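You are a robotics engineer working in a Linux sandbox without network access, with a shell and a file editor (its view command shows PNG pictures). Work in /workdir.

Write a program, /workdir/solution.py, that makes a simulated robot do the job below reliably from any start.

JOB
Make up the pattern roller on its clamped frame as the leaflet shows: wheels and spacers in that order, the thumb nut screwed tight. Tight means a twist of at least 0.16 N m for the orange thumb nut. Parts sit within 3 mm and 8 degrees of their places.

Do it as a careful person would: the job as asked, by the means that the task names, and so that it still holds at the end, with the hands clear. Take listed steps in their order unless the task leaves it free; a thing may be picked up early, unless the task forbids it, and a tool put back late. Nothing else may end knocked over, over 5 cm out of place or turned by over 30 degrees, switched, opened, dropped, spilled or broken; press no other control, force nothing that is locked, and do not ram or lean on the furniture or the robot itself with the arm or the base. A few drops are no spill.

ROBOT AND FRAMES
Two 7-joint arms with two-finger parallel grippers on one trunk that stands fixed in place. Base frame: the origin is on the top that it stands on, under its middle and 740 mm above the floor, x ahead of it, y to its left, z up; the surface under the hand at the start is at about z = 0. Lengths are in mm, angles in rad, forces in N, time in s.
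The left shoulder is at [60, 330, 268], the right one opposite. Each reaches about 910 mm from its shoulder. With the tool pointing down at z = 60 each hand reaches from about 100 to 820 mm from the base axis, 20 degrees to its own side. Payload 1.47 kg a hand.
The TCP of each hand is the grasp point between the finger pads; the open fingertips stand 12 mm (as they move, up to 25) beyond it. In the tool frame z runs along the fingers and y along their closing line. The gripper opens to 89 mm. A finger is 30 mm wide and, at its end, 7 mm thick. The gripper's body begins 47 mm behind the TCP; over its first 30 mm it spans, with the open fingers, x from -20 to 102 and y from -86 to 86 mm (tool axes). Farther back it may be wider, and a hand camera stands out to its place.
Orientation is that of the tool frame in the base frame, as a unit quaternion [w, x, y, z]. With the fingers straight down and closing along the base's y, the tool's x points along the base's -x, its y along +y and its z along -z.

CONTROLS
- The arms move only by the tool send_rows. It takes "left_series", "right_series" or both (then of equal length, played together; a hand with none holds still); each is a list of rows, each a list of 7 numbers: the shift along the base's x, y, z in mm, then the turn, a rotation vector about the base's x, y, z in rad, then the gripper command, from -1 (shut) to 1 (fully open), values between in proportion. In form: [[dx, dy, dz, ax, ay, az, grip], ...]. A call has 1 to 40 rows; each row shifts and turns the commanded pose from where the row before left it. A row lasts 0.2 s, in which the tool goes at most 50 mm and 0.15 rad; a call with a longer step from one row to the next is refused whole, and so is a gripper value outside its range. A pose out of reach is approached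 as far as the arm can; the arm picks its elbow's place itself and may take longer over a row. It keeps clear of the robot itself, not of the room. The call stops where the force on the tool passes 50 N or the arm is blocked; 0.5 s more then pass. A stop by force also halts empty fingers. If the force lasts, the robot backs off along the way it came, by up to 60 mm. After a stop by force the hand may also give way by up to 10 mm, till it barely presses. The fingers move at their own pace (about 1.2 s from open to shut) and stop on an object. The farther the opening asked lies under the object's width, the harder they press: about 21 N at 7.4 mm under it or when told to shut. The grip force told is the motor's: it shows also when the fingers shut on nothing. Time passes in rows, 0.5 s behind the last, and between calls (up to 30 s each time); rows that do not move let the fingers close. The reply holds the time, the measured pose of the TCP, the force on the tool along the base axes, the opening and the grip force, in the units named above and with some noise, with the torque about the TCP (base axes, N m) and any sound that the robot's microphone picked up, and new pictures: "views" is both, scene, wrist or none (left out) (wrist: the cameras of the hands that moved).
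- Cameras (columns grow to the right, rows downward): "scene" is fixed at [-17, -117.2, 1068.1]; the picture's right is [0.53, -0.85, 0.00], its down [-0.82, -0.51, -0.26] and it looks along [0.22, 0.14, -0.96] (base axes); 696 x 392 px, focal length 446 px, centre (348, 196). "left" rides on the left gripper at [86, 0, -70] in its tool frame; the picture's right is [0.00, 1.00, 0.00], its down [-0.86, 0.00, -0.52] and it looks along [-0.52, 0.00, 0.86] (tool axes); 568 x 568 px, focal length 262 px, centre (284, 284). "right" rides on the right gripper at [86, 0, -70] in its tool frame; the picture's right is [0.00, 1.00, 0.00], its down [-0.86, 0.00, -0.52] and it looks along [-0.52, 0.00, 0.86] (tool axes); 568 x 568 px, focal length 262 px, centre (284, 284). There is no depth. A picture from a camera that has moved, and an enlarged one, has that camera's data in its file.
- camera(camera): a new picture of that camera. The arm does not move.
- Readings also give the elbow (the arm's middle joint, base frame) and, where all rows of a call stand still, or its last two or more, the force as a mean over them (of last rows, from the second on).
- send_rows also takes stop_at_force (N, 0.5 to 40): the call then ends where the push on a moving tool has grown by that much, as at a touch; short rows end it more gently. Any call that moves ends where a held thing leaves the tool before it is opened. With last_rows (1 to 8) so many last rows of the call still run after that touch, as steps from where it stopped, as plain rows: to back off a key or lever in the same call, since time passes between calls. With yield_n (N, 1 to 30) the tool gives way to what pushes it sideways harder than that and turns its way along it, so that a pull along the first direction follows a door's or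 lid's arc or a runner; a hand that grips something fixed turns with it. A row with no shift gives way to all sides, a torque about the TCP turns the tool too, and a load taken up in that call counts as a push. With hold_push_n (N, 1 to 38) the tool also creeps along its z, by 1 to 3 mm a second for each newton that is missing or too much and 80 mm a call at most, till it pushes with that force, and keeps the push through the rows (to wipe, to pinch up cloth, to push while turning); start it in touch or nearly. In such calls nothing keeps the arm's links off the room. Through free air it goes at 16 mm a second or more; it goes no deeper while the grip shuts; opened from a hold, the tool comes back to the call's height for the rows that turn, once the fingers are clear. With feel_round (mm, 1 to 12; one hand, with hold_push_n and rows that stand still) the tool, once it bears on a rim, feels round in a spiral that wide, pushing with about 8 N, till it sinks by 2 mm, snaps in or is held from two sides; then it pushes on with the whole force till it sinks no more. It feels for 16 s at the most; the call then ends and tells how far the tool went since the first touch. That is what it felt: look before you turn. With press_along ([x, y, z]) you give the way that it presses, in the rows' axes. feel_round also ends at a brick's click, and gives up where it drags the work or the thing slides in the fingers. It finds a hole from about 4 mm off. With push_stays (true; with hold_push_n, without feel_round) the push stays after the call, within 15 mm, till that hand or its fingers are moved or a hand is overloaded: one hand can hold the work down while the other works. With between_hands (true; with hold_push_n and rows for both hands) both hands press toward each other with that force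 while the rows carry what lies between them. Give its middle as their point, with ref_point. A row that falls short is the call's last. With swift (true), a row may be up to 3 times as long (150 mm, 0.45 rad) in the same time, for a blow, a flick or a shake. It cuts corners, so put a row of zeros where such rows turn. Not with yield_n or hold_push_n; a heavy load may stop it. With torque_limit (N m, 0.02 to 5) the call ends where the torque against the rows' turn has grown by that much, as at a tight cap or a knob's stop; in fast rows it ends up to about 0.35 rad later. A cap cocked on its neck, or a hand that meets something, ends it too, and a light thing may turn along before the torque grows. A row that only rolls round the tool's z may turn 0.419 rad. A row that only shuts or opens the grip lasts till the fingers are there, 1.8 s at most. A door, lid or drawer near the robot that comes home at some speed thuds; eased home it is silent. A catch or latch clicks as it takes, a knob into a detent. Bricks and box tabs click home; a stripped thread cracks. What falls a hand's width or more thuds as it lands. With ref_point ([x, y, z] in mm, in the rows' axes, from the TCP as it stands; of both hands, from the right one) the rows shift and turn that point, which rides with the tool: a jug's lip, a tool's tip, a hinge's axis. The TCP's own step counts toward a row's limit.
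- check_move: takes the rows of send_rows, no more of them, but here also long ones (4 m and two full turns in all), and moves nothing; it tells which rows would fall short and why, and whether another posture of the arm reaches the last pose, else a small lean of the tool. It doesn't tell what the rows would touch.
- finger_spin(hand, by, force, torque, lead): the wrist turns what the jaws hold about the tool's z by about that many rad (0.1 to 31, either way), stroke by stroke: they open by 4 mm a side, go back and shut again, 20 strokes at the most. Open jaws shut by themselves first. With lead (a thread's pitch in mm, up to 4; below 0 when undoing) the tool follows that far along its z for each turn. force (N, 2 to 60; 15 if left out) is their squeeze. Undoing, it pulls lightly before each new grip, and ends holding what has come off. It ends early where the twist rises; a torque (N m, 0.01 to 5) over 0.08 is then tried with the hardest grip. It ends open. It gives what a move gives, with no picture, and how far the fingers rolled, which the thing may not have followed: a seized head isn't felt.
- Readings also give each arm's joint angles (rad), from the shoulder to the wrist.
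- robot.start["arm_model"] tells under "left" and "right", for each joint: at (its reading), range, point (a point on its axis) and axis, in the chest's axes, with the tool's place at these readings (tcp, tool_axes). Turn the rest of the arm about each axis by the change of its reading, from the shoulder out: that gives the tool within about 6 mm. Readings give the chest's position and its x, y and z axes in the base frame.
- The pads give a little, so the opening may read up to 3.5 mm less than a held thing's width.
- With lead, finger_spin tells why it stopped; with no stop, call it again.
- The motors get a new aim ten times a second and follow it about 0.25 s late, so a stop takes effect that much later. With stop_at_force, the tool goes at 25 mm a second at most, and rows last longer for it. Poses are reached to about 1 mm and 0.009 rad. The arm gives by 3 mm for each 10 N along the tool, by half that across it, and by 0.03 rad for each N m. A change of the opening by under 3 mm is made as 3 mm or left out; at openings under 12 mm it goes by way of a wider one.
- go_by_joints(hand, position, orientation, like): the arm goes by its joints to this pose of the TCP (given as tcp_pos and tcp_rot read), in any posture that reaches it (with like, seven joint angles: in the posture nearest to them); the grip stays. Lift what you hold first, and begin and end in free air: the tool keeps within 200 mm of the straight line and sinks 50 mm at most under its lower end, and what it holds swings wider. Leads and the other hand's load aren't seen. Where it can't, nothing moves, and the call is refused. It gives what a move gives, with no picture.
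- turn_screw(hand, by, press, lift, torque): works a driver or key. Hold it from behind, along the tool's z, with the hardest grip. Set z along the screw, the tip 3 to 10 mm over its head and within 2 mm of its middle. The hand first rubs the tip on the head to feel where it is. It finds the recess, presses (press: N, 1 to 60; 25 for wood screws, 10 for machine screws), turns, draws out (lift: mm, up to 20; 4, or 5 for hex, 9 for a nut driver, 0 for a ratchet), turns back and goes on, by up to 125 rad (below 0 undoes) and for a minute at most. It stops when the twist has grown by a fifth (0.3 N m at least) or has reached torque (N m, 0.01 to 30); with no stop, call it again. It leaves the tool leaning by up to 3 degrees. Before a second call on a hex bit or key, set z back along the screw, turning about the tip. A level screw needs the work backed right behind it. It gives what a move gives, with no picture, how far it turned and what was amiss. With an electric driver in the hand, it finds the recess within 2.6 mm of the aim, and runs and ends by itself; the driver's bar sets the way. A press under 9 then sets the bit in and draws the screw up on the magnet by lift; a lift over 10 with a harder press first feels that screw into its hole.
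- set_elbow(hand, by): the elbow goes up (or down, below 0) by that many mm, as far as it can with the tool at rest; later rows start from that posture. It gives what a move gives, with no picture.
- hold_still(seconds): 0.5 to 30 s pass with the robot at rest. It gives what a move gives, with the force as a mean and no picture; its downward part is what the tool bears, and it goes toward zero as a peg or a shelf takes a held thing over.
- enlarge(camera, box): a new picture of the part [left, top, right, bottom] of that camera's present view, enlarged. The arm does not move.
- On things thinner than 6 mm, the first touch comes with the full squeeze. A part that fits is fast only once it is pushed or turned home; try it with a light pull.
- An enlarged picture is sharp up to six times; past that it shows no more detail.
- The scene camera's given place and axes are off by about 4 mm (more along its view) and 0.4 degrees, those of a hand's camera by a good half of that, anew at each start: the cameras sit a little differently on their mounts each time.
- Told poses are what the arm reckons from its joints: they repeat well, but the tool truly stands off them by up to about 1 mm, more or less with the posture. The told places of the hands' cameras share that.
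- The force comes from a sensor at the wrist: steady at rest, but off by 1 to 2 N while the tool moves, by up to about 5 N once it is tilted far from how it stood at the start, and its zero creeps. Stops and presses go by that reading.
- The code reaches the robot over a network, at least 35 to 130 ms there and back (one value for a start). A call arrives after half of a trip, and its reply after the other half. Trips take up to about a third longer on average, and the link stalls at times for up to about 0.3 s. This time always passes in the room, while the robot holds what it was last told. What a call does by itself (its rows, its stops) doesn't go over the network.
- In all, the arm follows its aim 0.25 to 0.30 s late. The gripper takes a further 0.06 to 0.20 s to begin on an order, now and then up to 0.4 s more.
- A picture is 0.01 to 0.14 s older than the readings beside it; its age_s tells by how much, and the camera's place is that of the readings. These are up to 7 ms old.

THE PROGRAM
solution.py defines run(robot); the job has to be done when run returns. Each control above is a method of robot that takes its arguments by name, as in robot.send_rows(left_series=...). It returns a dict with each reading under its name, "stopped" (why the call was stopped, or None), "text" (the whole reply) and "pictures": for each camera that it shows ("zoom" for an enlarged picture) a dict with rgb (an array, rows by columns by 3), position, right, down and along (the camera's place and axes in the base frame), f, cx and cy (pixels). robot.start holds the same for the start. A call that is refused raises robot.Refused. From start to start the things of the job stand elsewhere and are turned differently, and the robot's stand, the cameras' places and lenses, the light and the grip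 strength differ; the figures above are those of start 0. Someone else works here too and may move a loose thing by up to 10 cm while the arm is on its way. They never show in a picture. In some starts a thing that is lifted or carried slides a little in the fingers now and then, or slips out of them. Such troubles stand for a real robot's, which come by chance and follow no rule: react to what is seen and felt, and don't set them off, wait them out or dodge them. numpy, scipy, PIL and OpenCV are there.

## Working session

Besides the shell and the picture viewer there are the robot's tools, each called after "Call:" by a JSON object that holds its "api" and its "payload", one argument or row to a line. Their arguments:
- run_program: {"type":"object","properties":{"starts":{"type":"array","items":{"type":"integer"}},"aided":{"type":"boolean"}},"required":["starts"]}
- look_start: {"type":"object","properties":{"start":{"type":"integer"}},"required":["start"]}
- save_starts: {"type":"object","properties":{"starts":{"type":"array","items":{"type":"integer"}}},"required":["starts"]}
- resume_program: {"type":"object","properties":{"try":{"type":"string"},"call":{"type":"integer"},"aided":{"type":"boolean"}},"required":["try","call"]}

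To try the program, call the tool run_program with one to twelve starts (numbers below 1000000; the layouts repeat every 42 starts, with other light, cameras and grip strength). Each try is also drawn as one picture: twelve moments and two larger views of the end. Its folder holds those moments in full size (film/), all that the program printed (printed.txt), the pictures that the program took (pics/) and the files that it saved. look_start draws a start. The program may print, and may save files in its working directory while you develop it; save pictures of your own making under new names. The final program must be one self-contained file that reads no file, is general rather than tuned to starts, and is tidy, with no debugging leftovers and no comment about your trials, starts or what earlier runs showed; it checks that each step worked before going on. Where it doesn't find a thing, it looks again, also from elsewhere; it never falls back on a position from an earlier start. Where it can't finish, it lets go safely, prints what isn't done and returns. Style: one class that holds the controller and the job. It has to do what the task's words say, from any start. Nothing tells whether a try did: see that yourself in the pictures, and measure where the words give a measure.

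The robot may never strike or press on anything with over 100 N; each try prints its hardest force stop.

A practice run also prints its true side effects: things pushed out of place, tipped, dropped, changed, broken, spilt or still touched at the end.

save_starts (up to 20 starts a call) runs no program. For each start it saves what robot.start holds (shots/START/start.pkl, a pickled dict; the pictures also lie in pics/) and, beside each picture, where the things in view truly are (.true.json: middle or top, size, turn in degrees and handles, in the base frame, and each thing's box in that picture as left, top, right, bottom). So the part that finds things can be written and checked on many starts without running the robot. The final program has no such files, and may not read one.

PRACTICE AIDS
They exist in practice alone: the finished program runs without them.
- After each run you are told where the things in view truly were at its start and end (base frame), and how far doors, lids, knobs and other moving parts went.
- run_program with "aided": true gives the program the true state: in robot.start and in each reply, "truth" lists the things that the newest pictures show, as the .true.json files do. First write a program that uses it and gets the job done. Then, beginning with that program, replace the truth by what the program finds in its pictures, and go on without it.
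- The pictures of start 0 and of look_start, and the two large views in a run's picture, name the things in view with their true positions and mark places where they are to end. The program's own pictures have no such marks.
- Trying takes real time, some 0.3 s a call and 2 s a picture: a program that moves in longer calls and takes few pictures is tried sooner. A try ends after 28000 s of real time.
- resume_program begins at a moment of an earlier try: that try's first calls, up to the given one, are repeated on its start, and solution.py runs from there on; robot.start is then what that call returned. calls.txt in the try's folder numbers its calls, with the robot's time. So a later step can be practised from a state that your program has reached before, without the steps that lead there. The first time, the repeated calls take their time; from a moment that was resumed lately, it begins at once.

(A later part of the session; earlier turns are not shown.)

```bash
cd /workdir; ls; ls src dev; wc -l src/*; cat src/00_head* src/05_init* src/10_model*
```

```text
dev
pics
runs
shots
solution.py
src
start0
view
dev:
_cur.py
a.txt
aid1.py
b.txt
base.py
col.py
drop.py
ed.py
ev.sh
fix.pkl
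fp.pkl
geo.py
hard0.pkl
hard100.pkl
inhand.py
kin.py
lg.sh
m1.py
mk.py
mont.py
nuts.pkl
off.py
ov1.py
ov2.py
ov3.py
ov4.py
ov5.py
probe1.py
probe2.py
probe3.py
probe4.py
probe5.py
sl.py
sm.py
src_before_upset
t1.py
t10.py
t11.py
t11.txt
t12.py
t13.py
t14.py
t15.py
t16.py
t17.py
t18.py
t19.py
t2.py
t20.py
t21.py
t22.py
t23.py
t24.py
t25.py
t26.py
t27.py
t28.py
t3.py
t4.py
t5.py
t6.py
t7.py
t8.py
t9.py
t_wide.py
tab.py
trace.py
zs.py

src:
00_head.py
05_init.py
10_model.py
15_motion.py
20_plans.py
30_wide.py
40_close.py
50_survey.py
60_job.py
   95 src/00_head.py
   56 src/05_init.py
  213 src/10_model.py
  128 src/15_motion.py
  179 src/20_plans.py
  211 src/30_wide.py
  122 src/40_close.py
  159 src/50_survey.py
  343 src/60_job.py
 1506 total
"""Make up the pattern roller: thread the wheels and spacers on the axle, screw the nut tight.

Lengths are in mm, angles in rad.  Poses are planned in joint space against a model of the
robot and of what the cameras have found; the last stretch of every approach is a straight,
force-guarded move.
"""
from functools import partial
from types import SimpleNamespace as Record

import cv2
import numpy as np
from scipy.optimize import least_squares, minimize
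from scipy.sparse.csgraph import dijkstra
from scipy.spatial.transform import Rotation

HANDS = ("left", "right")
UP = np.array([0.0, 0.0, 1.0])

# The kit.  Parts: outer radius and height.
WHEELS = ("green", "red", "blue", "yellow")
SIZE = {**{wheel: (26.0, 20.0) for wheel in WHEELS}, "spacer": (12.0, 12.0), "nut": (15.5, 16.0)}
BOARD_TOP, COLLAR_TOP, AXLE_TOP, AXLE_RADIUS = 12.0, 31.0, 162.0, 4.0
THREAD_LENGTH, PITCH = 12.8, 1.25
TIGHT = 0.16
NUT_OPENING = 46.0

# The edges of a part that show from above, as arcs (radius, depth of its eight lobes, height,
# first angle, last angle); the angle 0 faces the camera.
EDGES = {
    **{wheel: ((9.95, 0, 20, -3.14, 0), (9.95, 0, 20, 0, 3.14), (4.35, 0, 19.25, -3.14, 3.14),
               (23.6, 0, 20, 1.4, 4.9), (23.2, 0, 20, -1.1, 1.1), (23.55, 0, 0.5, -0.9, 0.9)) for wheel in WHEELS},
    "spacer": ((12, 0, 11.2, 1.7, 3.14), (12, 0, 11.2, 3.14, 4.6), (12, 0, 0.5, -1.3, 0), (12, 0, 0.5, 0, 1.3),
               (11.3, 0, 12, -1.5, 1.5), (5.7, 0, 12, -3.14, 3.14)),
    "nut": ((14.8, 0.75, 14.7, 2.0, 4.3), (15.25, 0.75, 0.7, -1.2, 0), (15.25, 0.75, 0.7, 0, 1.2),
            (15.25, 0.75, 13.7, -1.2, 1.2), (13.4, 0.75, 16, -1.5, 1.5),
            (4.4, 0, 15.2, -3.14, 0), (4.4, 0, 15.2, 0, 3.14)),
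    "overturned nut": ((14.8, 0.75, 15.3, 2.0, 4.3), (15.25, 0.75, 2.3, -1.2, 0), (15.25, 0.75, 2.3, 0, 1.2),
                       (15.25, 0.75, 15, -1.2, 1.2), (14.3, 0.75, 16, -1.5, 1.5),
                       (4.4, 0, 15.2, -3.14, 0), (4.4, 0, 15.2, 0, 3.14)),
}

# The clamped frame, in its own axes (origin under the axle, x towards the handle):
# middle, half sizes, whether it is an upright cylinder.
FRAME_SOLIDS = (
    ((68, 0, 6), (115, 37, 6), False),
    ((148, 0, 58), (12, 28, 59), False),
    ((135, 0, 93), (62, 14, 14), False),
    ((60, 0, 93), (20, 5, 5), False),
    ((44, 0, 55), (6, 5, 42), False),
    ((26, 0, 16), (16, 19, 9), False),
    ((0, 0, 16), (14, 0, 16), True),
    ((0, 0, 81), (4, 0, 81), True),
)

# The leaflet is an A3 sheet that leans back; places on it are (across, up) from the middle
# of its lower edge.  The four large wheel pictures are listed in the order of their steps.
SHEET_WIDTH, SHEET_HEIGHT, SHEET_LEAN = 420.0, 297.0, 0.475
WHEEL_PICTURES = ((-55, 233), (143, 234), (-53, 147), (147, 147))

# The right arm's links as capsules (link, one end, other end, radius); the left arm is its
# mirror image.  Links 0 to 3 are measured from the shoulder, 4 from the elbow, 5 and 6 from
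# the wrist, all with the arm stretched upwards.
ARM_CAPSULES = (
    (0, (0, 0, -250), (0, 0, -100), 46), (0, (-55, 0, -240), (-85, 0, -240), 22),
    (1, (0, 0, -60), (0, 0, 0), 48), (1, (0, 25, 0), (0, 25, 0), 46),
    (2, (0, 80, 0), (0, 75, 130), 45), (2, (0, 35, 140), (0, 0, 150), 47), (2, (0, 0, 190), (0, 0, 190), 47),
    (3, (0, 0, 230), (45, 20, 285), 48), (3, (52, -25, 293), (52, -25, 293), 46),
    (4, (0, -80, 0), (-77, -70, 85), 42), (4, (-77, -35, 85), (-77, 0, 90), 44), (4, (-77, 0, 130), (-77, 0, 170), 43),
    (5, (0, 0, -140), (0, 0, -110), 42), (5, (0, -30, -90), (0, -52, -60), 33), (5, (0, -50, -30), (0, -48, 0), 35),
    (6, (0, -5, 0), (0, 25, 0), 42), (6, (-38, 10, 5), (-38, 10, 5), 42), (6, (-76, 0, -5), (-76, 0, 55), 38),
)
# The hand without its fingers, as spheres (x, y, z, radius) in the tool's axes.
HAND_SPHERES = (
    *((x, y, -57, 10) for x in (-15, 15) for y in (-42, -21, 0, 21, 42)),
    *((0, y, -78, 28) for y in (-26, 0, 26)), (0, -20, -104, 33), (0, 20, -104, 33),
    (0, -10, -132, 38), (0, 10, -132, 38), (0, 0, -165, 39), (0, -42, -164, 11), (0, 42, -164, 11),
    (-42, 0, -99, 25), (91, 0, -81, 21), (68, 0, -101, 7), (52, 0, -111, 7),
)
PALM, FULL_OPENING, FINGER_HALF_WIDTH = 47.0, 89.0, 15.0
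TILTS = (-0.55, 1.1)  # within which the hand can work at the table
LENS = np.array([86.0, 0.0, -70.0])
PARKED = np.array([0.0, -0.2, 0.0, 0.95, 0.0, 2.3, 0.0])
ROLL = np.eye(7)[6]
LEVERS = np.array([750.0, 750.0, 450.0, 550.0, 250.0, 260.0, 110.0])  # how far each joint moves the hand
RELAY_COST = 2.8  # of setting a part down and taking it again, on the scale of the postures' costs

# The trunk between the arms: middle, half sizes, upright cylinder or not, lean about y.
TRUNK_SOLIDS = (
    ((0, 0, 23), (49, 0, 23), True, 0.0),
    ((0, 0, 65), (42, 0, 22), True, 0.0),
    ((5, 0, 97), (66, 27, 11), False, 0.0),
    ((-77, 0, 105), (34, 0, 19), True, 0.0),
    ((-95, 0, 480), (16, 16, 400), False, -0.24),
    ((-150, 0, 900), (130, 110, 130), False, 0.0),
)


class RollerJob:
    """Controls the robot and does the job."""

    def __init__(self, robot):
        self.robot = robot
        self.state = robot.start
        self.arm = {hand: self.build_arm(hand) for hand in HANDS}
        self.grip = {hand: 1.0 for hand in HANDS}
        self.load = {hand: None for hand in HANDS}
        self.mount = {camera: np.zeros(6) for camera in robot.start["pictures"]}
        self.lens = {hand: self.lens_of(hand) for hand in HANDS}
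        self.table_colour = {}
        self.views = []
        self.frame = self.leaflet = self.table = None
        self.parts = []
        self.stack = []
        self.stations = {}
        self.failures = []
        self.misses = []
        self.fallen = set()
        self.trail = {hand: [] for hand in HANDS}
        self.spots = np.stack(np.meshgrid(np.arange(-200, 1000, 20.0), np.arange(-900, 900, 20.0), 0.0), -1).reshape(-1, 3)
        self.unseen = np.ones(len(self.spots))
        self.rest = {hand: PARKED for hand in HANDS}
        self.random = np.random.default_rng(0)

    # ------------------------------------------------------------------ readings

    def call(self, control, **arguments):
        """Use a control and keep its readings."""
        reply = getattr(self.robot, control)(**arguments)
        if "left_tcp_pos" in reply:
            self.state = reply
        return reply

    def position(self, hand):
        return np.array(self.state[hand + "_tcp_pos"], float)

    def axes(self, hand):
        return Rotation.from_quat(np.roll(self.state[hand + "_tcp_rot"], -1)).as_matrix()

    def posture(self, hand):
        return np.array(self.state[hand + "_joint angles"]) * self.arm[hand].sense

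    def opening(self, hand):
        return self.state[hand + "_gripper_width"]

    @staticmethod
    def partner(hand):
        return HANDS[1 - HANDS.index(hand)]

    def stack_top(self):
        return COLLAR_TOP + sum(SIZE[kind][1] for kind in self.stack)

    # ------------------------------------------------------------------ the robot's model

    def build_arm(self, hand):
        """Link lengths, joint senses and limits from the robot's own description."""
        model = self.robot.start["arm_model"][hand]
        turn, shift, points, axes = Rotation.identity(), np.zeros(3), [], []
        for point, axis, reading in zip(model["point"], model["axis"], model["at"]):
            points.append(turn.apply(point) + shift)
            axes.append(turn.apply(axis))
            turn = turn * Rotation.from_rotvec(-reading * np.array(axis))
            shift = points[-1] - turn.apply(point)
        sense = np.sign(np.sum(axes, 1))
        spheres = [(link, *(np.array(a) + share * np.subtract(b, a)) * (1, sense[0], 1), radius)
                   for link, a, b, radius in ARM_CAPSULES
                   for share in np.linspace(0, 1, 1 + int(np.ceil(np.linalg.norm(np.subtract(b, a)) / radius)))]
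        return Record(shoulder=points[0] + self.robot.start["chest position"], upper=points[3] - points[0],
                      fore=points[4] - points[3], wrist=points[6] - points[4], sense=sense,
                      tool=np.linalg.norm(turn.apply(model["tcp"]) + shift - points[6]),
                      limits=np.sort(np.array(model["range"]) * sense[:, None], 1), spheres=np.array(spheres))

    @staticmethod
    def turned(axis, angles):
        """Rotation matrices about the x (0), y (1) or z axis (2)."""
        angles = np.asarray(angles, float)
        i, j = (axis + 1) % 3, (axis + 2) % 3
        turns = np.zeros(angles.shape + (3, 3))
        turns[..., axis, axis] = 1
        turns[..., i, i] = turns[..., j, j] = np.cos(angles)
        turns[..., j, i], turns[..., i, j] = np.sin(angles), -np.sin(angles)
        return turns

    def pointing(self, heading, tilt=0.0):
        """Tool axes: fingers down, camera side towards heading and raised by tilt."""
        return self.turned(2, heading) @ self.turned(1, -np.asarray(tilt)) @ np.diag([1.0, -1.0, -1.0])

    def links(self, hand, postures):
        """Origins and axes of the links 0 to 6 and of the tool, for rows of joint angles."""
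        arm, postures = self.arm[hand], np.atleast_2d(postures)
        axes = [np.broadcast_to(np.eye(3), (len(postures), 3, 3))]
        for joint in range(7):
            axes.append(axes[-1] @ self.turned(2 - joint % 2, postures[:, joint]))
        axes[7] = axes[7] * (-1, -1, 1)
        shoulder = np.broadcast_to(arm.shoulder, (len(postures), 3))
        elbow = shoulder + axes[3] @ arm.upper
        wrist = elbow + axes[4] @ arm.fore
        tcp = wrist + axes[6] @ arm.wrist + arm.tool * axes[7][:, :, 2]
        return np.stack([shoulder] * 4 + [elbow, wrist, wrist, tcp], 1), np.stack(axes, 1)

    def solve(self, hand, position, axes, swing=0.0, branch=1):
        """Joint angles for tool poses, NaN where there are none.

        swing turns the wrist about the tool away from the arm's plane; branch (1 or -1) is
        the side on which the elbow stands.  All arguments may be arrays of equal length.
        """
        arm = self.arm[hand]
        flange = axes * (-1, -1, 1)
        outward = np.einsum("...ji,...j->...i", flange, (position - arm.shoulder) * (1, 1, 0))
        roll = self.wrapped(np.pi - np.arctan2(outward[..., 1], outward[..., 0]) + swing)
        sixth = flange @ self.turned(2, -roll)
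        span = position - arm.tool * axes[..., 2] - sixth @ arm.wrist - arm.shoulder
        upper, fore = np.linalg.norm(arm.upper), np.linalg.norm(arm.fore)
        with np.errstate(invalid="ignore"):
            elbow = np.arccos((np.sum(span ** 2, -1) - upper ** 2 - fore ** 2) / (2 * upper * fore))
            elbow += np.arctan2(arm.upper[0], arm.upper[2]) - np.arctan2(arm.fore[0], arm.fore[2])
            inner = self.turned(1, -elbow) @ arm.upper + arm.fore
            local = np.einsum("...ji,...j->...i", sixth, span)
            pitch = self.wrapped(np.arctan2(-local[..., 0], local[..., 2]) - branch * np.arccos(
                inner[..., 2] / np.hypot(local[..., 0], local[..., 2])))
        fifth = sixth @ self.turned(1, -pitch)
        local = np.einsum("...ji,...j->...i", fifth, span) * np.sign(inner[..., :1])
        twist = np.arctan2(-local[..., 1], local[..., 0])
        third = fifth @ self.turned(2, -twist) @ self.turned(1, -elbow)
        side = np.where(third[..., 2, 0] > 0, -1.0, 1.0)
        postures = np.stack(np.broadcast_arrays(
            np.arctan2(side * third[..., 1, 2], side * third[..., 0, 2]),
            side * np.arccos(np.clip(third[..., 2, 2], -1, 1)),
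            np.arctan2(side * third[..., 2, 1], -side * third[..., 2, 0]), elbow, twist, pitch, roll), -1)
        within = np.all((postures > arm.limits[:, 0] + 0.08) & (postures < arm.limits[:, 1] - 0.08), -1)
        return np.where(within[..., None], postures, np.nan)

    @staticmethod
    def wrapped(angles):
        return (angles + np.pi) % (2 * np.pi) - np.pi

    @staticmethod
    def finger_reach(opening):
        """How far the fingertips stand beyond the TCP; the linkage draws them in as they open."""
        return np.sqrt(55.0 ** 2 - (opening / 2 - 9.0) ** 2) - 29.9

    def hand_spheres(self, opening, load=None):
        """The hand, its fingers and what they hold as spheres (x, y, z, radius) in the tool's axes."""
        tip, inner = self.finger_reach(opening), opening / 2
        knuckle = np.array([0, 44 + 0.39 * opening, tip - 68 - 0.1 * opening, 10])
        hinge = np.array([0, inner + 9, tip - 44, 12])
        finger = [*((x, inner + 3.5, tip - 3.5, 3.7) for x in (-11.5, -4, 4, 11.5)),
                  *((x, inner + 6.5, tip - depth, 7.5) for x in (-8, 8) for depth in (15, 29)),
                  hinge, (hinge + knuckle) / 2, knuckle]
        held = [] if load is None else [(*load.middle, SIZE[load.kind][0] + 2)]
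        return np.vstack([HAND_SPHERES, finger, np.array(finger) * (1, -1, 1, 1), *held])

    def body(self, hand, postures, opening, load=None):
        """The arm as spheres: middles for each posture, radii and the links they belong to."""
        spheres = np.vstack([self.arm[hand].spheres, np.insert(self.hand_spheres(opening, load), 0, 7, 1)])
        link = spheres[:, 0].astype(int)
        origins, axes = self.links(hand, postures)
        return origins[:, link] + np.einsum("nmij,mj->nmi", axes[:, link], spheres[:, 1:4]), spheres[:, 4], link

    def robot_spheres(self, hands=HANDS):
        """Middles and radii of the spheres of these arms as they stand."""
        bodies = [self.body(hand, self.posture(hand), self.opening(hand), self.load[hand]) for hand in hands]
        return np.vstack([middles[0] for middles, _, _ in bodies]), np.hstack([radii for _, radii, _ in bodies])

    # ------------------------------------------------------------------ the room's model

    def fixtures(self):
        """Trunk, frame, stack and leaflet as solids (middle, axes, half sizes, round, berth)."""
        solids = [(middle, self.turned(1, lean), half, is_round, 3.0) for middle, half, is_round, lean in TRUNK_SOLIDS]
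        if self.frame is not None:
            solids += [(self.placed(self.frame, middle), self.turned(2, self.frame[2]), half, is_round, 2.0)
                       for middle, half, is_round in FRAME_SOLIDS]
            if self.stack:
                half = (self.stack_top() - COLLAR_TOP) / 2
                solids.append(((*self.frame[:2], COLLAR_TOP + half), np.eye(3), (SIZE["red"][0], 0, half), True, 1.0))
        if self.leaflet is not None:
            turn = self.turned(2, self.leaflet[2])
            leaning = turn @ self.turned(0, -SHEET_LEAN)
            solids += [(self.placed(self.leaflet, self.on_sheet((0, SHEET_HEIGHT / 2))) + 20 * leaning[:, 1], leaning,
                        (SHEET_WIDTH / 2, 23, SHEET_HEIGHT / 2), False, 10.0),
                       (self.placed(self.leaflet, (0, 135, 70)), turn, (SHEET_WIDTH / 2 - 10, 58, 70), False, 8.0)]
        return solids

    def pedestals(self):
        """The arms' fixed lower ends, as solids."""
        return [(self.arm[hand].shoulder / (1, 1, 2), np.eye(3), (72, 0, 180), True, 0.0) for hand in HANDS]

    def loose_solids(self, ignore=None):
        """The parts that lie about, as solids."""
        return [(part.middle, np.eye(3), (SIZE[part.kind][0], 0, self.rise(part.kind, part.up[2])), True, 2.0)
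                for part in self.parts if part is not ignore]

    @staticmethod
    def rise(kind, upright):
        """How far a part's middle is above its lowest point; upright is the cosine of its lean."""
        radius, height = SIZE[kind]
        return radius * np.sqrt(np.maximum(1 - upright ** 2, 0)) + height / 2 * np.abs(upright)

    @staticmethod
    def distances(points, solids):
        """For each point the least distance to any solid, less that solid's berth."""
        least = np.full(points.shape[:-1], np.inf)
        for middle, axes, half, is_round, berth in solids:
            local = np.abs((points - middle) @ axes)
            if is_round:
                local[..., 0], local[..., 1] = np.hypot(local[..., 0], local[..., 1]), -1e3
            local -= half
            outside = np.sqrt(np.sum(np.maximum(local, 0) ** 2, -1))
            least = np.minimum(least, outside + np.minimum(local.max(-1), 0) - berth)
        return least

    def hand_room(self, paths, axes, opening, solids):
        """The free room round the bare hand at the points of paths, each with its own tool axes."""
        spheres = self.hand_spheres(opening)
        middles = paths[..., None, :] + (spheres[:, :3] @ axes.swapaxes(-1, -2))[..., None, :, :]
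        return (self.distances(middles, solids) - spheres[:, 3]).min(-1)

    def clearance(self, hand, postures, opening, solids, load=None, at_work=False, other=None):
        """For each posture the free room round the arm, below zero where it comes too near.

        at_work lets the hand come down to the table; other is the posture of the other arm,
        if not its present one.
        """
        middles, radii, link = self.body(hand, postures, opening, load)
        moving = link > 1
        points, sizes = middles[:, moving], radii[moving] + np.where(link[moving] < 7, 6.0, 0.0)
        gaps = np.minimum(self.distances(points, solids), points[..., 2] + at_work * 100 * (radii[moving] < 8))
        if self.table is not None:
            local = (points @ self.turned(2, self.table.yaw))[..., :2]
            gaps = np.minimum(gaps, np.minimum(local - self.table.low + 250, self.table.high + (250, 0) - local).min(-1))
        least = (gaps - sizes).min(1)
        partner = self.partner(hand)
        others, other_radii, other_link = self.body(partner, self.posture(partner) if other is None else other, FULL_OPENING)
        other_radii = other_radii + np.where(other_link == 0, 30.0, 15.0)
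        least = np.minimum(least, self.gaps(points, radii[moving], others, other_radii).min((1, 2)))
        near, far = link < 6, link > 3
        apart = (link[far][None, :] - link[near][:, None] > 2) | ((link[far] == 7) & (link[near] == 5)[:, None])
        padded = radii + 14 * (link < 4) + 16 * (link == 0)
        own = self.gaps(middles[:, near], padded[near], middles[:, far], radii[far])
        return np.minimum(least, np.where(apart, own, np.inf).min((1, 2)))

    @staticmethod
    def gaps(middles, radii, other_middles, other_radii):
        """The gaps between the spheres of two sets, posture by posture."""
        squares = (np.sum(middles ** 2, -1)[:, :, None] + np.sum(other_middles ** 2, -1)[:, None, :]
                   - 2 * middles @ other_middles.transpose(0, 2, 1))
        return np.sqrt(np.maximum(squares, 0)) - radii[:, None] - other_radii

    def in_sight(self, view, points, solids, border=8):
        """Which points lie inside a picture with neither a solid nor the robot before them."""
        points = np.atleast_2d(points)
        seen = np.all(np.abs(self.project(view, points) - view.half) < view.half - border, -1)
        rays = points - view.position
        for middle, axes, half, is_round, _ in solids:
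            half = np.array((half[0], half[0], half[2]) if is_round else half)
            origin, ways = (view.position - middle) @ axes, rays @ axes + 1e-9
            one, two = (-half - origin) / ways, (half - origin) / ways
            enter, leave = np.minimum(one, two).max(-1), np.maximum(one, two).min(-1)
            seen &= (enter > leave) | (enter > 1) | (leave < 0)
        middles, radii = view.robot[0] - view.position, view.robot[1]
        lengths = np.linalg.norm(rays, axis=-1, keepdims=True)
        along = rays / lengths @ middles.T
        squares = np.sum(middles ** 2, -1)
        blocked = (squares - along ** 2 < radii ** 2) & (along > 0) & (along < lengths) & (squares > radii ** 2)
        return seen & ~blocked.any(-1)
```

```bash
cd /workdir; cat src/15_motion* src/20_plans*
```

```text
    # ------------------------------------------------------------------ moving

    def rows(self, hand, rows, **options):
        """Send rows of shifts and turns with the present grip; tell why they stopped, if they did."""
        series = [[*map(float, row), self.grip[hand]] for row in rows]
        reply = self.call("send_rows", **{hand + "_series": series}, **options)
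        self.check_load(hand)
        return reply["stopped"]

    def glide(self, hand, position, axes=None, guard=8.0):
        """Go straight to a pose; tell whether the tool got there without meeting anything."""
        shift = position - self.position(hand)
        turn = np.zeros(3) if axes is None else Rotation.from_matrix(axes @ self.axes(hand).T).as_rotvec()
        count = int(np.clip(np.ceil(max(np.linalg.norm(shift) / 5, np.linalg.norm(turn) / 0.1)), 1, 40))
        stopped = self.rows(hand, [np.hstack([shift, turn]) / count] * count, stop_at_force=guard)
        turned = axes is None or Rotation.from_matrix(axes @ self.axes(hand).T).magnitude() < 0.05
        return turned and np.linalg.norm(position - self.position(hand)) < (1.0 if stopped else 3.0)

    def set_opening(self, hand, opening):
        self.grip[hand] = float(np.clip(2 * opening / FULL_OPENING - 1, -1, 1))
        self.rows(hand, np.zeros((1, 6)))

    def check_load(self, hand):
        """Notice a part that has left the fingers."""
        load = self.load[hand]
        if load is not None and self.opening(hand) < 2 * SIZE[load.kind][0] - 9:
            self.load[hand] = None
            self.suspect(self.position(hand))
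            raise RuntimeError(f"the {load.kind} part slipped out of the fingers")

    def route(self, hand, goal, margin):
        """Postures that lead to goal by free, straight joint moves; None if none are found."""
        ends = np.array([self.posture(hand), goal])
        setting = (self.opening(hand), self.fixtures() + self.loose_solids(), self.load[hand])
        at_ends = self.clearance(hand, ends, *setting)

        def free(postures):
            away = np.maximum(np.abs(postures[:, None] - ends) @ LEVERS - 150, 0)
            wanted = np.minimum(margin, (at_ends - 2 + away * margin / 400).min(1))
            return self.clearance(hand, postures, *setting) >= wanted

        def passable(one, two):
            postures = np.linspace(one, two, 2 + int(np.abs(two - one) @ LEVERS / (margin + 8)))
            return free(postures[::5]).all() and free(postures).all()

        if passable(*ends):
            return [goal]
        nodes = self.waypoints(hand, ends)
        nodes = np.vstack([ends, nodes[free(nodes)]])
        costs = np.linalg.norm((nodes[:, None] - nodes) * LEVERS, axis=-1) + 150
        if self.load[hand] is not None:
            heights = np.maximum(self.links(hand, nodes)[0][:, 7, 2] - 220, 0)
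            costs += 2 * (heights[:, None] + heights)
        passed = set()
        for _ in range(250):
            lengths, before = dijkstra(costs, indices=0, return_predecessors=True)
            if not np.isfinite(lengths[1]):
                break
            way = [1]
            while way[0] != 0:
                way.insert(0, before[way[0]])
            for one, two in zip(way, way[1:]):
                if (one, two) not in passed and not passable(nodes[one], nodes[two]):
                    costs[one, two] = costs[two, one] = np.inf
                    break
                passed.add((one, two))
            else:
                return list(nodes[way[1:]])
        return None

    def waypoints(self, hand, ends):
        """Postures through which a route between two postures may lead."""
        origins, axes = self.links(hand, ends)
        outward = np.einsum("nji,nj->ni", axes[:, 7] * (-1, -1, 1), (origins[:, 7] - origins[:, 0]) * (1, 1, 0))
        swings = ends[:, 6] - np.pi + np.arctan2(outward[:, 1], outward[:, 0])
        raised = [self.solve(hand, origins[:, 7] + lift * UP, axes[:, 7], swings) for lift in (50, 130, 230)]
        shares = self.random.uniform(size=(60, 1))
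        between = ends[0] + shares * (ends[1] - ends[0])
        upright = between + self.random.uniform(0, 1, (60, 1)) * (PARKED - between) * (0, 1, 1, 1, 1, 1, 0)
        nodes = np.vstack([*raised, *self.trail[hand][-16:], upright + self.random.normal(0, 0.15, upright.shape),
                           *(end + self.random.normal(0, spread, (12, 7)) for end in ends for spread in (0.15, 0.4))])
        limits = self.arm[hand].limits
        return np.clip(nodes[np.isfinite(nodes[:, 0])], limits[:, 0] + 0.1, limits[:, 1] - 0.1)

    def travel(self, hand, goal):
        """Bring an arm to a posture through free air."""
        for margin in (22, 14, 8, 8, 4, 4, 2):
            way = self.route(hand, goal, margin)
            if way is not None and all(self.swing_to(hand, posture) for posture in way):
                self.trail[hand] += way
                return
        raise RuntimeError(f"the {hand} arm found no free way")

    def swing_to(self, hand, goal):
        """A straight joint move, made in short hops so that the arm keeps to it."""
        start = self.posture(hand)
        length = np.abs((goal - start) * (1, 1, 1, 1, 1, 1, 0.4)).max()
        if length < 0.01:
            return True
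        origins, axes = self.links(hand, goal)
        if length < 0.75:
            try:
                reply = self.call("go_by_joints", hand=hand, position=origins[0, 7].tolist(),
                                  orientation=np.roll(Rotation.from_matrix(axes[0, 7]).as_quat(), 1).tolist(),
                                  like=(goal * self.arm[hand].sense).tolist())
                self.check_load(hand)
                return not reply["stopped"] and self.stands_in(hand, goal)
            except self.robot.Refused:
                if length < 0.15:
                    return False
        return self.swing_to(hand, (start + goal) / 2) and self.swing_to(hand, goal)

    def stands_in(self, hand, posture):
        """Whether no part of an arm is far from where it would be in a posture."""
        middles = self.body(hand, [self.posture(hand), posture], FULL_OPENING)[0]
        return np.linalg.norm(middles[0] - middles[1], axis=-1).max() < 60

    def park(self, hand):
        """Raise an arm out of the other one's way."""
        if not self.stands_in(hand, self.rest[hand]):
            self.travel(hand, self.rest[hand])

    def bring(self, hand, posture, opening=None):
        """Bring an arm to a posture, with the other one parked."""
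        self.park(self.partner(hand))
        if opening is not None:
            self.set_opening(hand, opening)
        self.travel(hand, posture)
    # ------------------------------------------------------------------ choosing postures

    def choose_rest(self, hand):
        """The raised posture in which an arm waits: turned outwards, off the walls and the axle."""
        turns, leans = (grid.ravel() for grid in np.meshgrid(np.arange(-2.0, 2.01, 0.2), (0.0, 0.2, 0.4)))
        postures = PARKED + np.outer(turns, np.eye(7)[0]) + np.outer(leans, np.eye(7)[1])
        room = self.clearance(hand, postures, FULL_OPENING, self.fixtures(), other=PARKED)
        outwards = 0.4 * np.sign(self.arm[hand].shoulder[1])
        merit = np.minimum(room, 28) - 8 * np.abs(turns - outwards) - 20 * leans
        if self.frame is not None:
            middles, radii, link = self.body(hand, postures, FULL_OPENING)
            aside = np.linalg.norm(middles[..., :2] - self.frame[:2], axis=-1) - radii
            merit += 0.3 * np.minimum(aside[:, link == 2].min(1), 140)
        return postures[np.argmax(merit)]

    @staticmethod
    def crowding(free, room):
        """The cost of paths with so much clearance at their points; the first point needs more."""
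        least = np.minimum(free.min(1), free[:, 0] - 8)
        return np.where(least > -3, 3 * np.maximum(1 - least / room, 0) ** 2, np.inf)

    def choose(self, hand, paths, axes, costs, opening, solids, room=12.0):
        """The best of several straight tool paths, with the postures along it; None if none will do.

        paths holds a few points for each candidate, axes its tool axes and costs what speaks
        against it.  Less than room round the arm costs extra.
        """
        swings = (0, 0.3, -0.3, 0.6, -0.6, 0.9, -0.9, 1.3, -1.3, 1.7, -1.7, 2.2, -2.2)
        crowded = self.crowding(self.hand_room(paths, axes, opening, solids), room)
        index, swing, branch = (grid.ravel() for grid in np.meshgrid(
            np.flatnonzero(np.isfinite(crowded + costs)), swings, (1, -1)))
        reached = np.isfinite(self.solve(hand, paths[index, -1], axes[index], swing, branch)[:, 0])
        index, swing, branch = index[reached], swing[reached], branch[reached]
        postures = self.solve(hand, paths[index], axes[index, None], swing[:, None], branch[:, None])
        limits = self.arm[hand].limits
        slack = np.minimum(postures - limits[:, 0], limits[:, 1] - postures).min(1)
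        costs = (costs[index] + 0.5 * np.abs(swing) + 0.5 * (branch < 0) + 2 * np.maximum(0.35 - slack, 0).sum(1)
                 + 3 * np.maximum(0.8 - postures[..., 3], 0).max(1) + np.ptp(postures, axis=1).max(1) ** 2
                 + 0.05 * np.abs(postures[:, 0] - self.posture(hand)).sum(1))
        bounds = costs + crowded[index]
        order = np.argsort(bounds)[:min(np.isfinite(bounds).sum(), 2400)]
        other, best = self.rest[self.partner(hand)], None
        for first in range(0, len(order), 40):
            batch = order[first:first + 40]
            if best is not None and bounds[batch[0]] > best.cost:
                break
            free = self.clearance(hand, postures[batch].reshape(-1, 7), opening, solids, at_work=True, other=other)
            totals = costs[batch] + self.crowding(free.reshape(len(batch), -1), room)
            pick = batch[np.argmin(totals)]
            if totals.min() < (np.inf if best is None else best.cost):
                best = Record(hand=hand, cost=totals.min(), index=index[pick], axes=axes[index[pick]],
                              path=paths[index[pick]], postures=postures[pick], opening=opening)
        return best

    def tilt_in_hand(self, part, axes):
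        """By how much a tool with these axes is tilted against one that takes a part squarely."""
        tilt = np.arctan2(axes[..., 0] @ part.up, -axes[..., 2] @ part.up) - np.mean(TILTS)
        return np.mean(TILTS) + (self.wrapped(tilt) if part.kind == "nut" else self.wrapped(2 * tilt) / 2)

    def grasps(self, part, plain):
        """Ways of taking a part: plain ones from straight above, or slanted ones.

        For each: the tool's axes, the part's middle in these axes, the way from the grasp back
        to where the approach begins, and what speaks against it.
        """
        (radius, height), rise = SIZE[part.kind], self.rise(part.kind, part.up[2])
        top = rise + height / 2 * abs(part.up[2])
        if plain:
            heading = np.arange(48) * np.pi / 24
            tilt, lean, side, slant = np.zeros((4, len(heading)))
            gap, length = tilt + (4.5 if part.kind == "nut" else 2.5), tilt + 65
        else:
            heading, tilt, lean, side, slant, gap, length = self.random.uniform(
                (0, TILTS[0], -0.3, -12, -1, -4, 20), (2 * np.pi, TILTS[1], 0.3, 12, 2, top - 6, 150), (9000, 7)).T
            lean = np.sign(lean) * np.maximum(np.abs(lean) - 0.1, 0)
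            slant, gap, length = np.clip(slant, 0, 1), np.maximum(gap, 2.5), np.maximum(length, 60)
            if abs(part.up[2]) < 1:
                heading, lean = np.arctan2(part.up[1], part.up[0]) + np.pi * (heading > np.pi), 0 * lean
        axes = self.pointing(heading, tilt) @ self.turned(0, lean)
        up = axes[:, 2]
        crossing = gap + FINGER_HALF_WIDTH * np.abs(up[:, 0]) + side * up[:, 0] + (radius + 12) * np.abs(up[:, 1])
        middles = np.outer(side, (1, 0, 0)) + self.finger_reach(2 * radius) * UP + (rise - crossing)[:, None] * up
        depth = top - crossing - radius * np.abs(up[:, 1])
        back = length[:, None] * (np.outer(1 - slant, UP) - slant[:, None] * axes[:, :, 2])
        held = self.tilt_in_hand(part, axes)
        costs = (np.abs(tilt) + 5 * np.abs(lean) + 0.3 * np.maximum(8 - depth, 0) + 0.002 * length
                 + 4 * np.maximum(np.abs(held - np.clip(held, *TILTS)) - 0.3, 0))
        sight = np.einsum("nji,nj->ni", axes, -back) + middles - LENS
        usable = ((depth > 4) & (np.abs(middles[:, 0]) < FINGER_HALF_WIDTH)
                  & (np.abs(np.arctan2(-sight[:, 0], sight[:, 2]) - 0.4) < 0.45))
        return axes[usable], middles[usable], back[usable], costs[usable]

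    def lay_downs(self, load):
        """Ways of putting a held part down as nearly flat as may be, told as grasps are."""
        best = np.clip(load.tilt, *TILTS)
        heading, tilt = (grid.ravel() for grid in np.meshgrid(np.arange(24) * np.pi / 12, best * np.array([1, 0.85, 0.7])))
        axes = self.pointing(heading, tilt)
        up = axes[:, 2]
        tip = self.finger_reach(2 * SIZE[load.kind][0]) * UP
        rise = np.maximum(self.rise(load.kind, np.cos(load.tilt - tilt)),
                          2 + FINGER_HALF_WIDTH * np.abs(up[:, 0]) + up @ (load.middle - tip))
        return axes, load.middle - rise[:, None] * up, np.tile(65 * UP, (len(up), 1)), 5 * np.abs(tilt - best)

    def plan_reach(self, hand, place, grasps, opening, solids):
        """The best of these grasps for a hand at a place."""
        axes, points, back, costs = grasps
        ends = place - np.einsum("nij,nj->ni", axes, points)
        paths = ends[:, None] + back[:, None] * np.array([[1.0], [0.7], [0.4], [0.15], [0.0]])
        for failed in self.failures:
            if failed.hand == hand and np.linalg.norm(failed.place - place) < 15:
                costs = costs + 6 * np.exp(-np.sum((axes - failed.axes) ** 2, (1, 2)) / 0.2)
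        near = [solid for solid in solids if self.distances(place[None], [solid])[0] < 700]
        plan = self.choose(hand, paths, axes, costs, opening, near)
        if plan is not None:
            plan.place = place
        return plan

    def plan_grasp(self, part, slanted_too=True):
        """The best way to take a part; plain, with a hand that reaches the axle, if possible."""
        solids = self.fixtures() + self.loose_solids(part)
        ways = [(True, 26, 0.0), (True, 14, 0.8)] * bool(part.up[2] == 1) + [(False, 14, RELAY_COST)] * slanted_too
        best = None
        for plain, spare, extra in ways:
            if best is not None and best.total < extra + 0.4:
                break
            grasps = self.grasps(part, plain)
            for hand in HANDS:
                plan = self.plan_reach(hand, part.middle, grasps, 2 * SIZE[part.kind][0] + spare, solids)
                if plan is not None:
                    plan.part, plan.up, plan.direct = part, part.up, plain and hand in self.stations
                    plan.total = plan.cost + (extra + self.stations[hand].cost if plan.direct else RELAY_COST)
                    best = plan if best is None or plan.total < best.total else best
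        return best

    def plan_stations(self):
        """For each hand that can work at the axle, its best posture there."""
        headings = np.arange(24) * np.pi / 12
        heights = AXLE_TOP + np.array([65, 20, -PALM + 12])
        paths = np.tile(np.array([*self.frame[:2], 0]) + np.outer(heights, UP), (len(headings), 1, 1))
        plans = [self.choose(hand, paths, self.pointing(headings), 0 * headings, 70.0, self.fixtures(), 25.0)
                 for hand in HANDS]
        plans = [plan for plan in plans if plan is not None]
        if not plans:
            raise RuntimeError("neither hand reaches the axle")
        least = min(plan.cost for plan in plans)
        return {plan.hand: Record(postures=plan.postures, axes=plan.axes, cost=plan.cost - least, foot=None)
                for plan in plans if plan.cost < least + 2}

    def plan_relay(self, hand):
        """How to set the held part down at a free place from which it can be taken plainly."""
        load = self.load[hand]
        solids = self.fixtures() + self.loose_solids()
        room = np.min([self.distances(self.spots + height * UP, solids + self.pedestals()) for height in (15, 150, 300)], 0)
        strain = {name: np.abs(np.linalg.norm((self.spots - self.arm[name].shoulder)[:, :2], axis=1) - 450) for name in HANDS}
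        onwards = np.min([strain[name] + 50 * station.cost for name, station in self.stations.items()], 0)
        costs = (3 * np.maximum(110 - room, 0) + np.maximum(strain[hand], 120) + np.maximum(onwards, 120) + 300 * self.unseen
                 + 2 * np.maximum(140 - self.spots[:, 0], 0) + 0.2 * np.linalg.norm(self.spots[:, :2] - self.frame[:2], axis=1))
        costs[(room < 45) | (self.table_margin(self.spots) < 70)] = np.inf
        for failed in self.failures:
            costs += 500 * (np.linalg.norm(self.spots - failed.place, axis=1) < 60)
        best, least = None, 6.0
        for rank in range(14):
            spot = self.spots[np.argmin(costs)]
            if np.isinf(costs.min()) or least < 1 + 0.3 * rank:
                break
            costs[np.linalg.norm(self.spots - spot, axis=1) < 70] = np.inf
            plan = self.plan_reach(hand, spot, self.lay_downs(load), 2 * SIZE[load.kind][0] + 14, solids)
            if plan is not None and plan.cost < least:
                onward = self.plan_grasp(self.lying_at(load.kind, spot, 0.0), False)
                if onward is not None and onward.direct and onward.total < min(RELAY_COST - 0.3, least - plan.cost):
                    best, least = plan, plan.cost + onward.total
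        if best is None:
            raise RuntimeError("there is no free place to set a part down")
        return best

    def table_margin(self, points):
        """How far inside the table's edges points lie."""
        local = (points @ self.turned(2, self.table.yaw))[..., :2]
        return np.minimum(local - self.table.low, self.table.high - local).min(-1)
```

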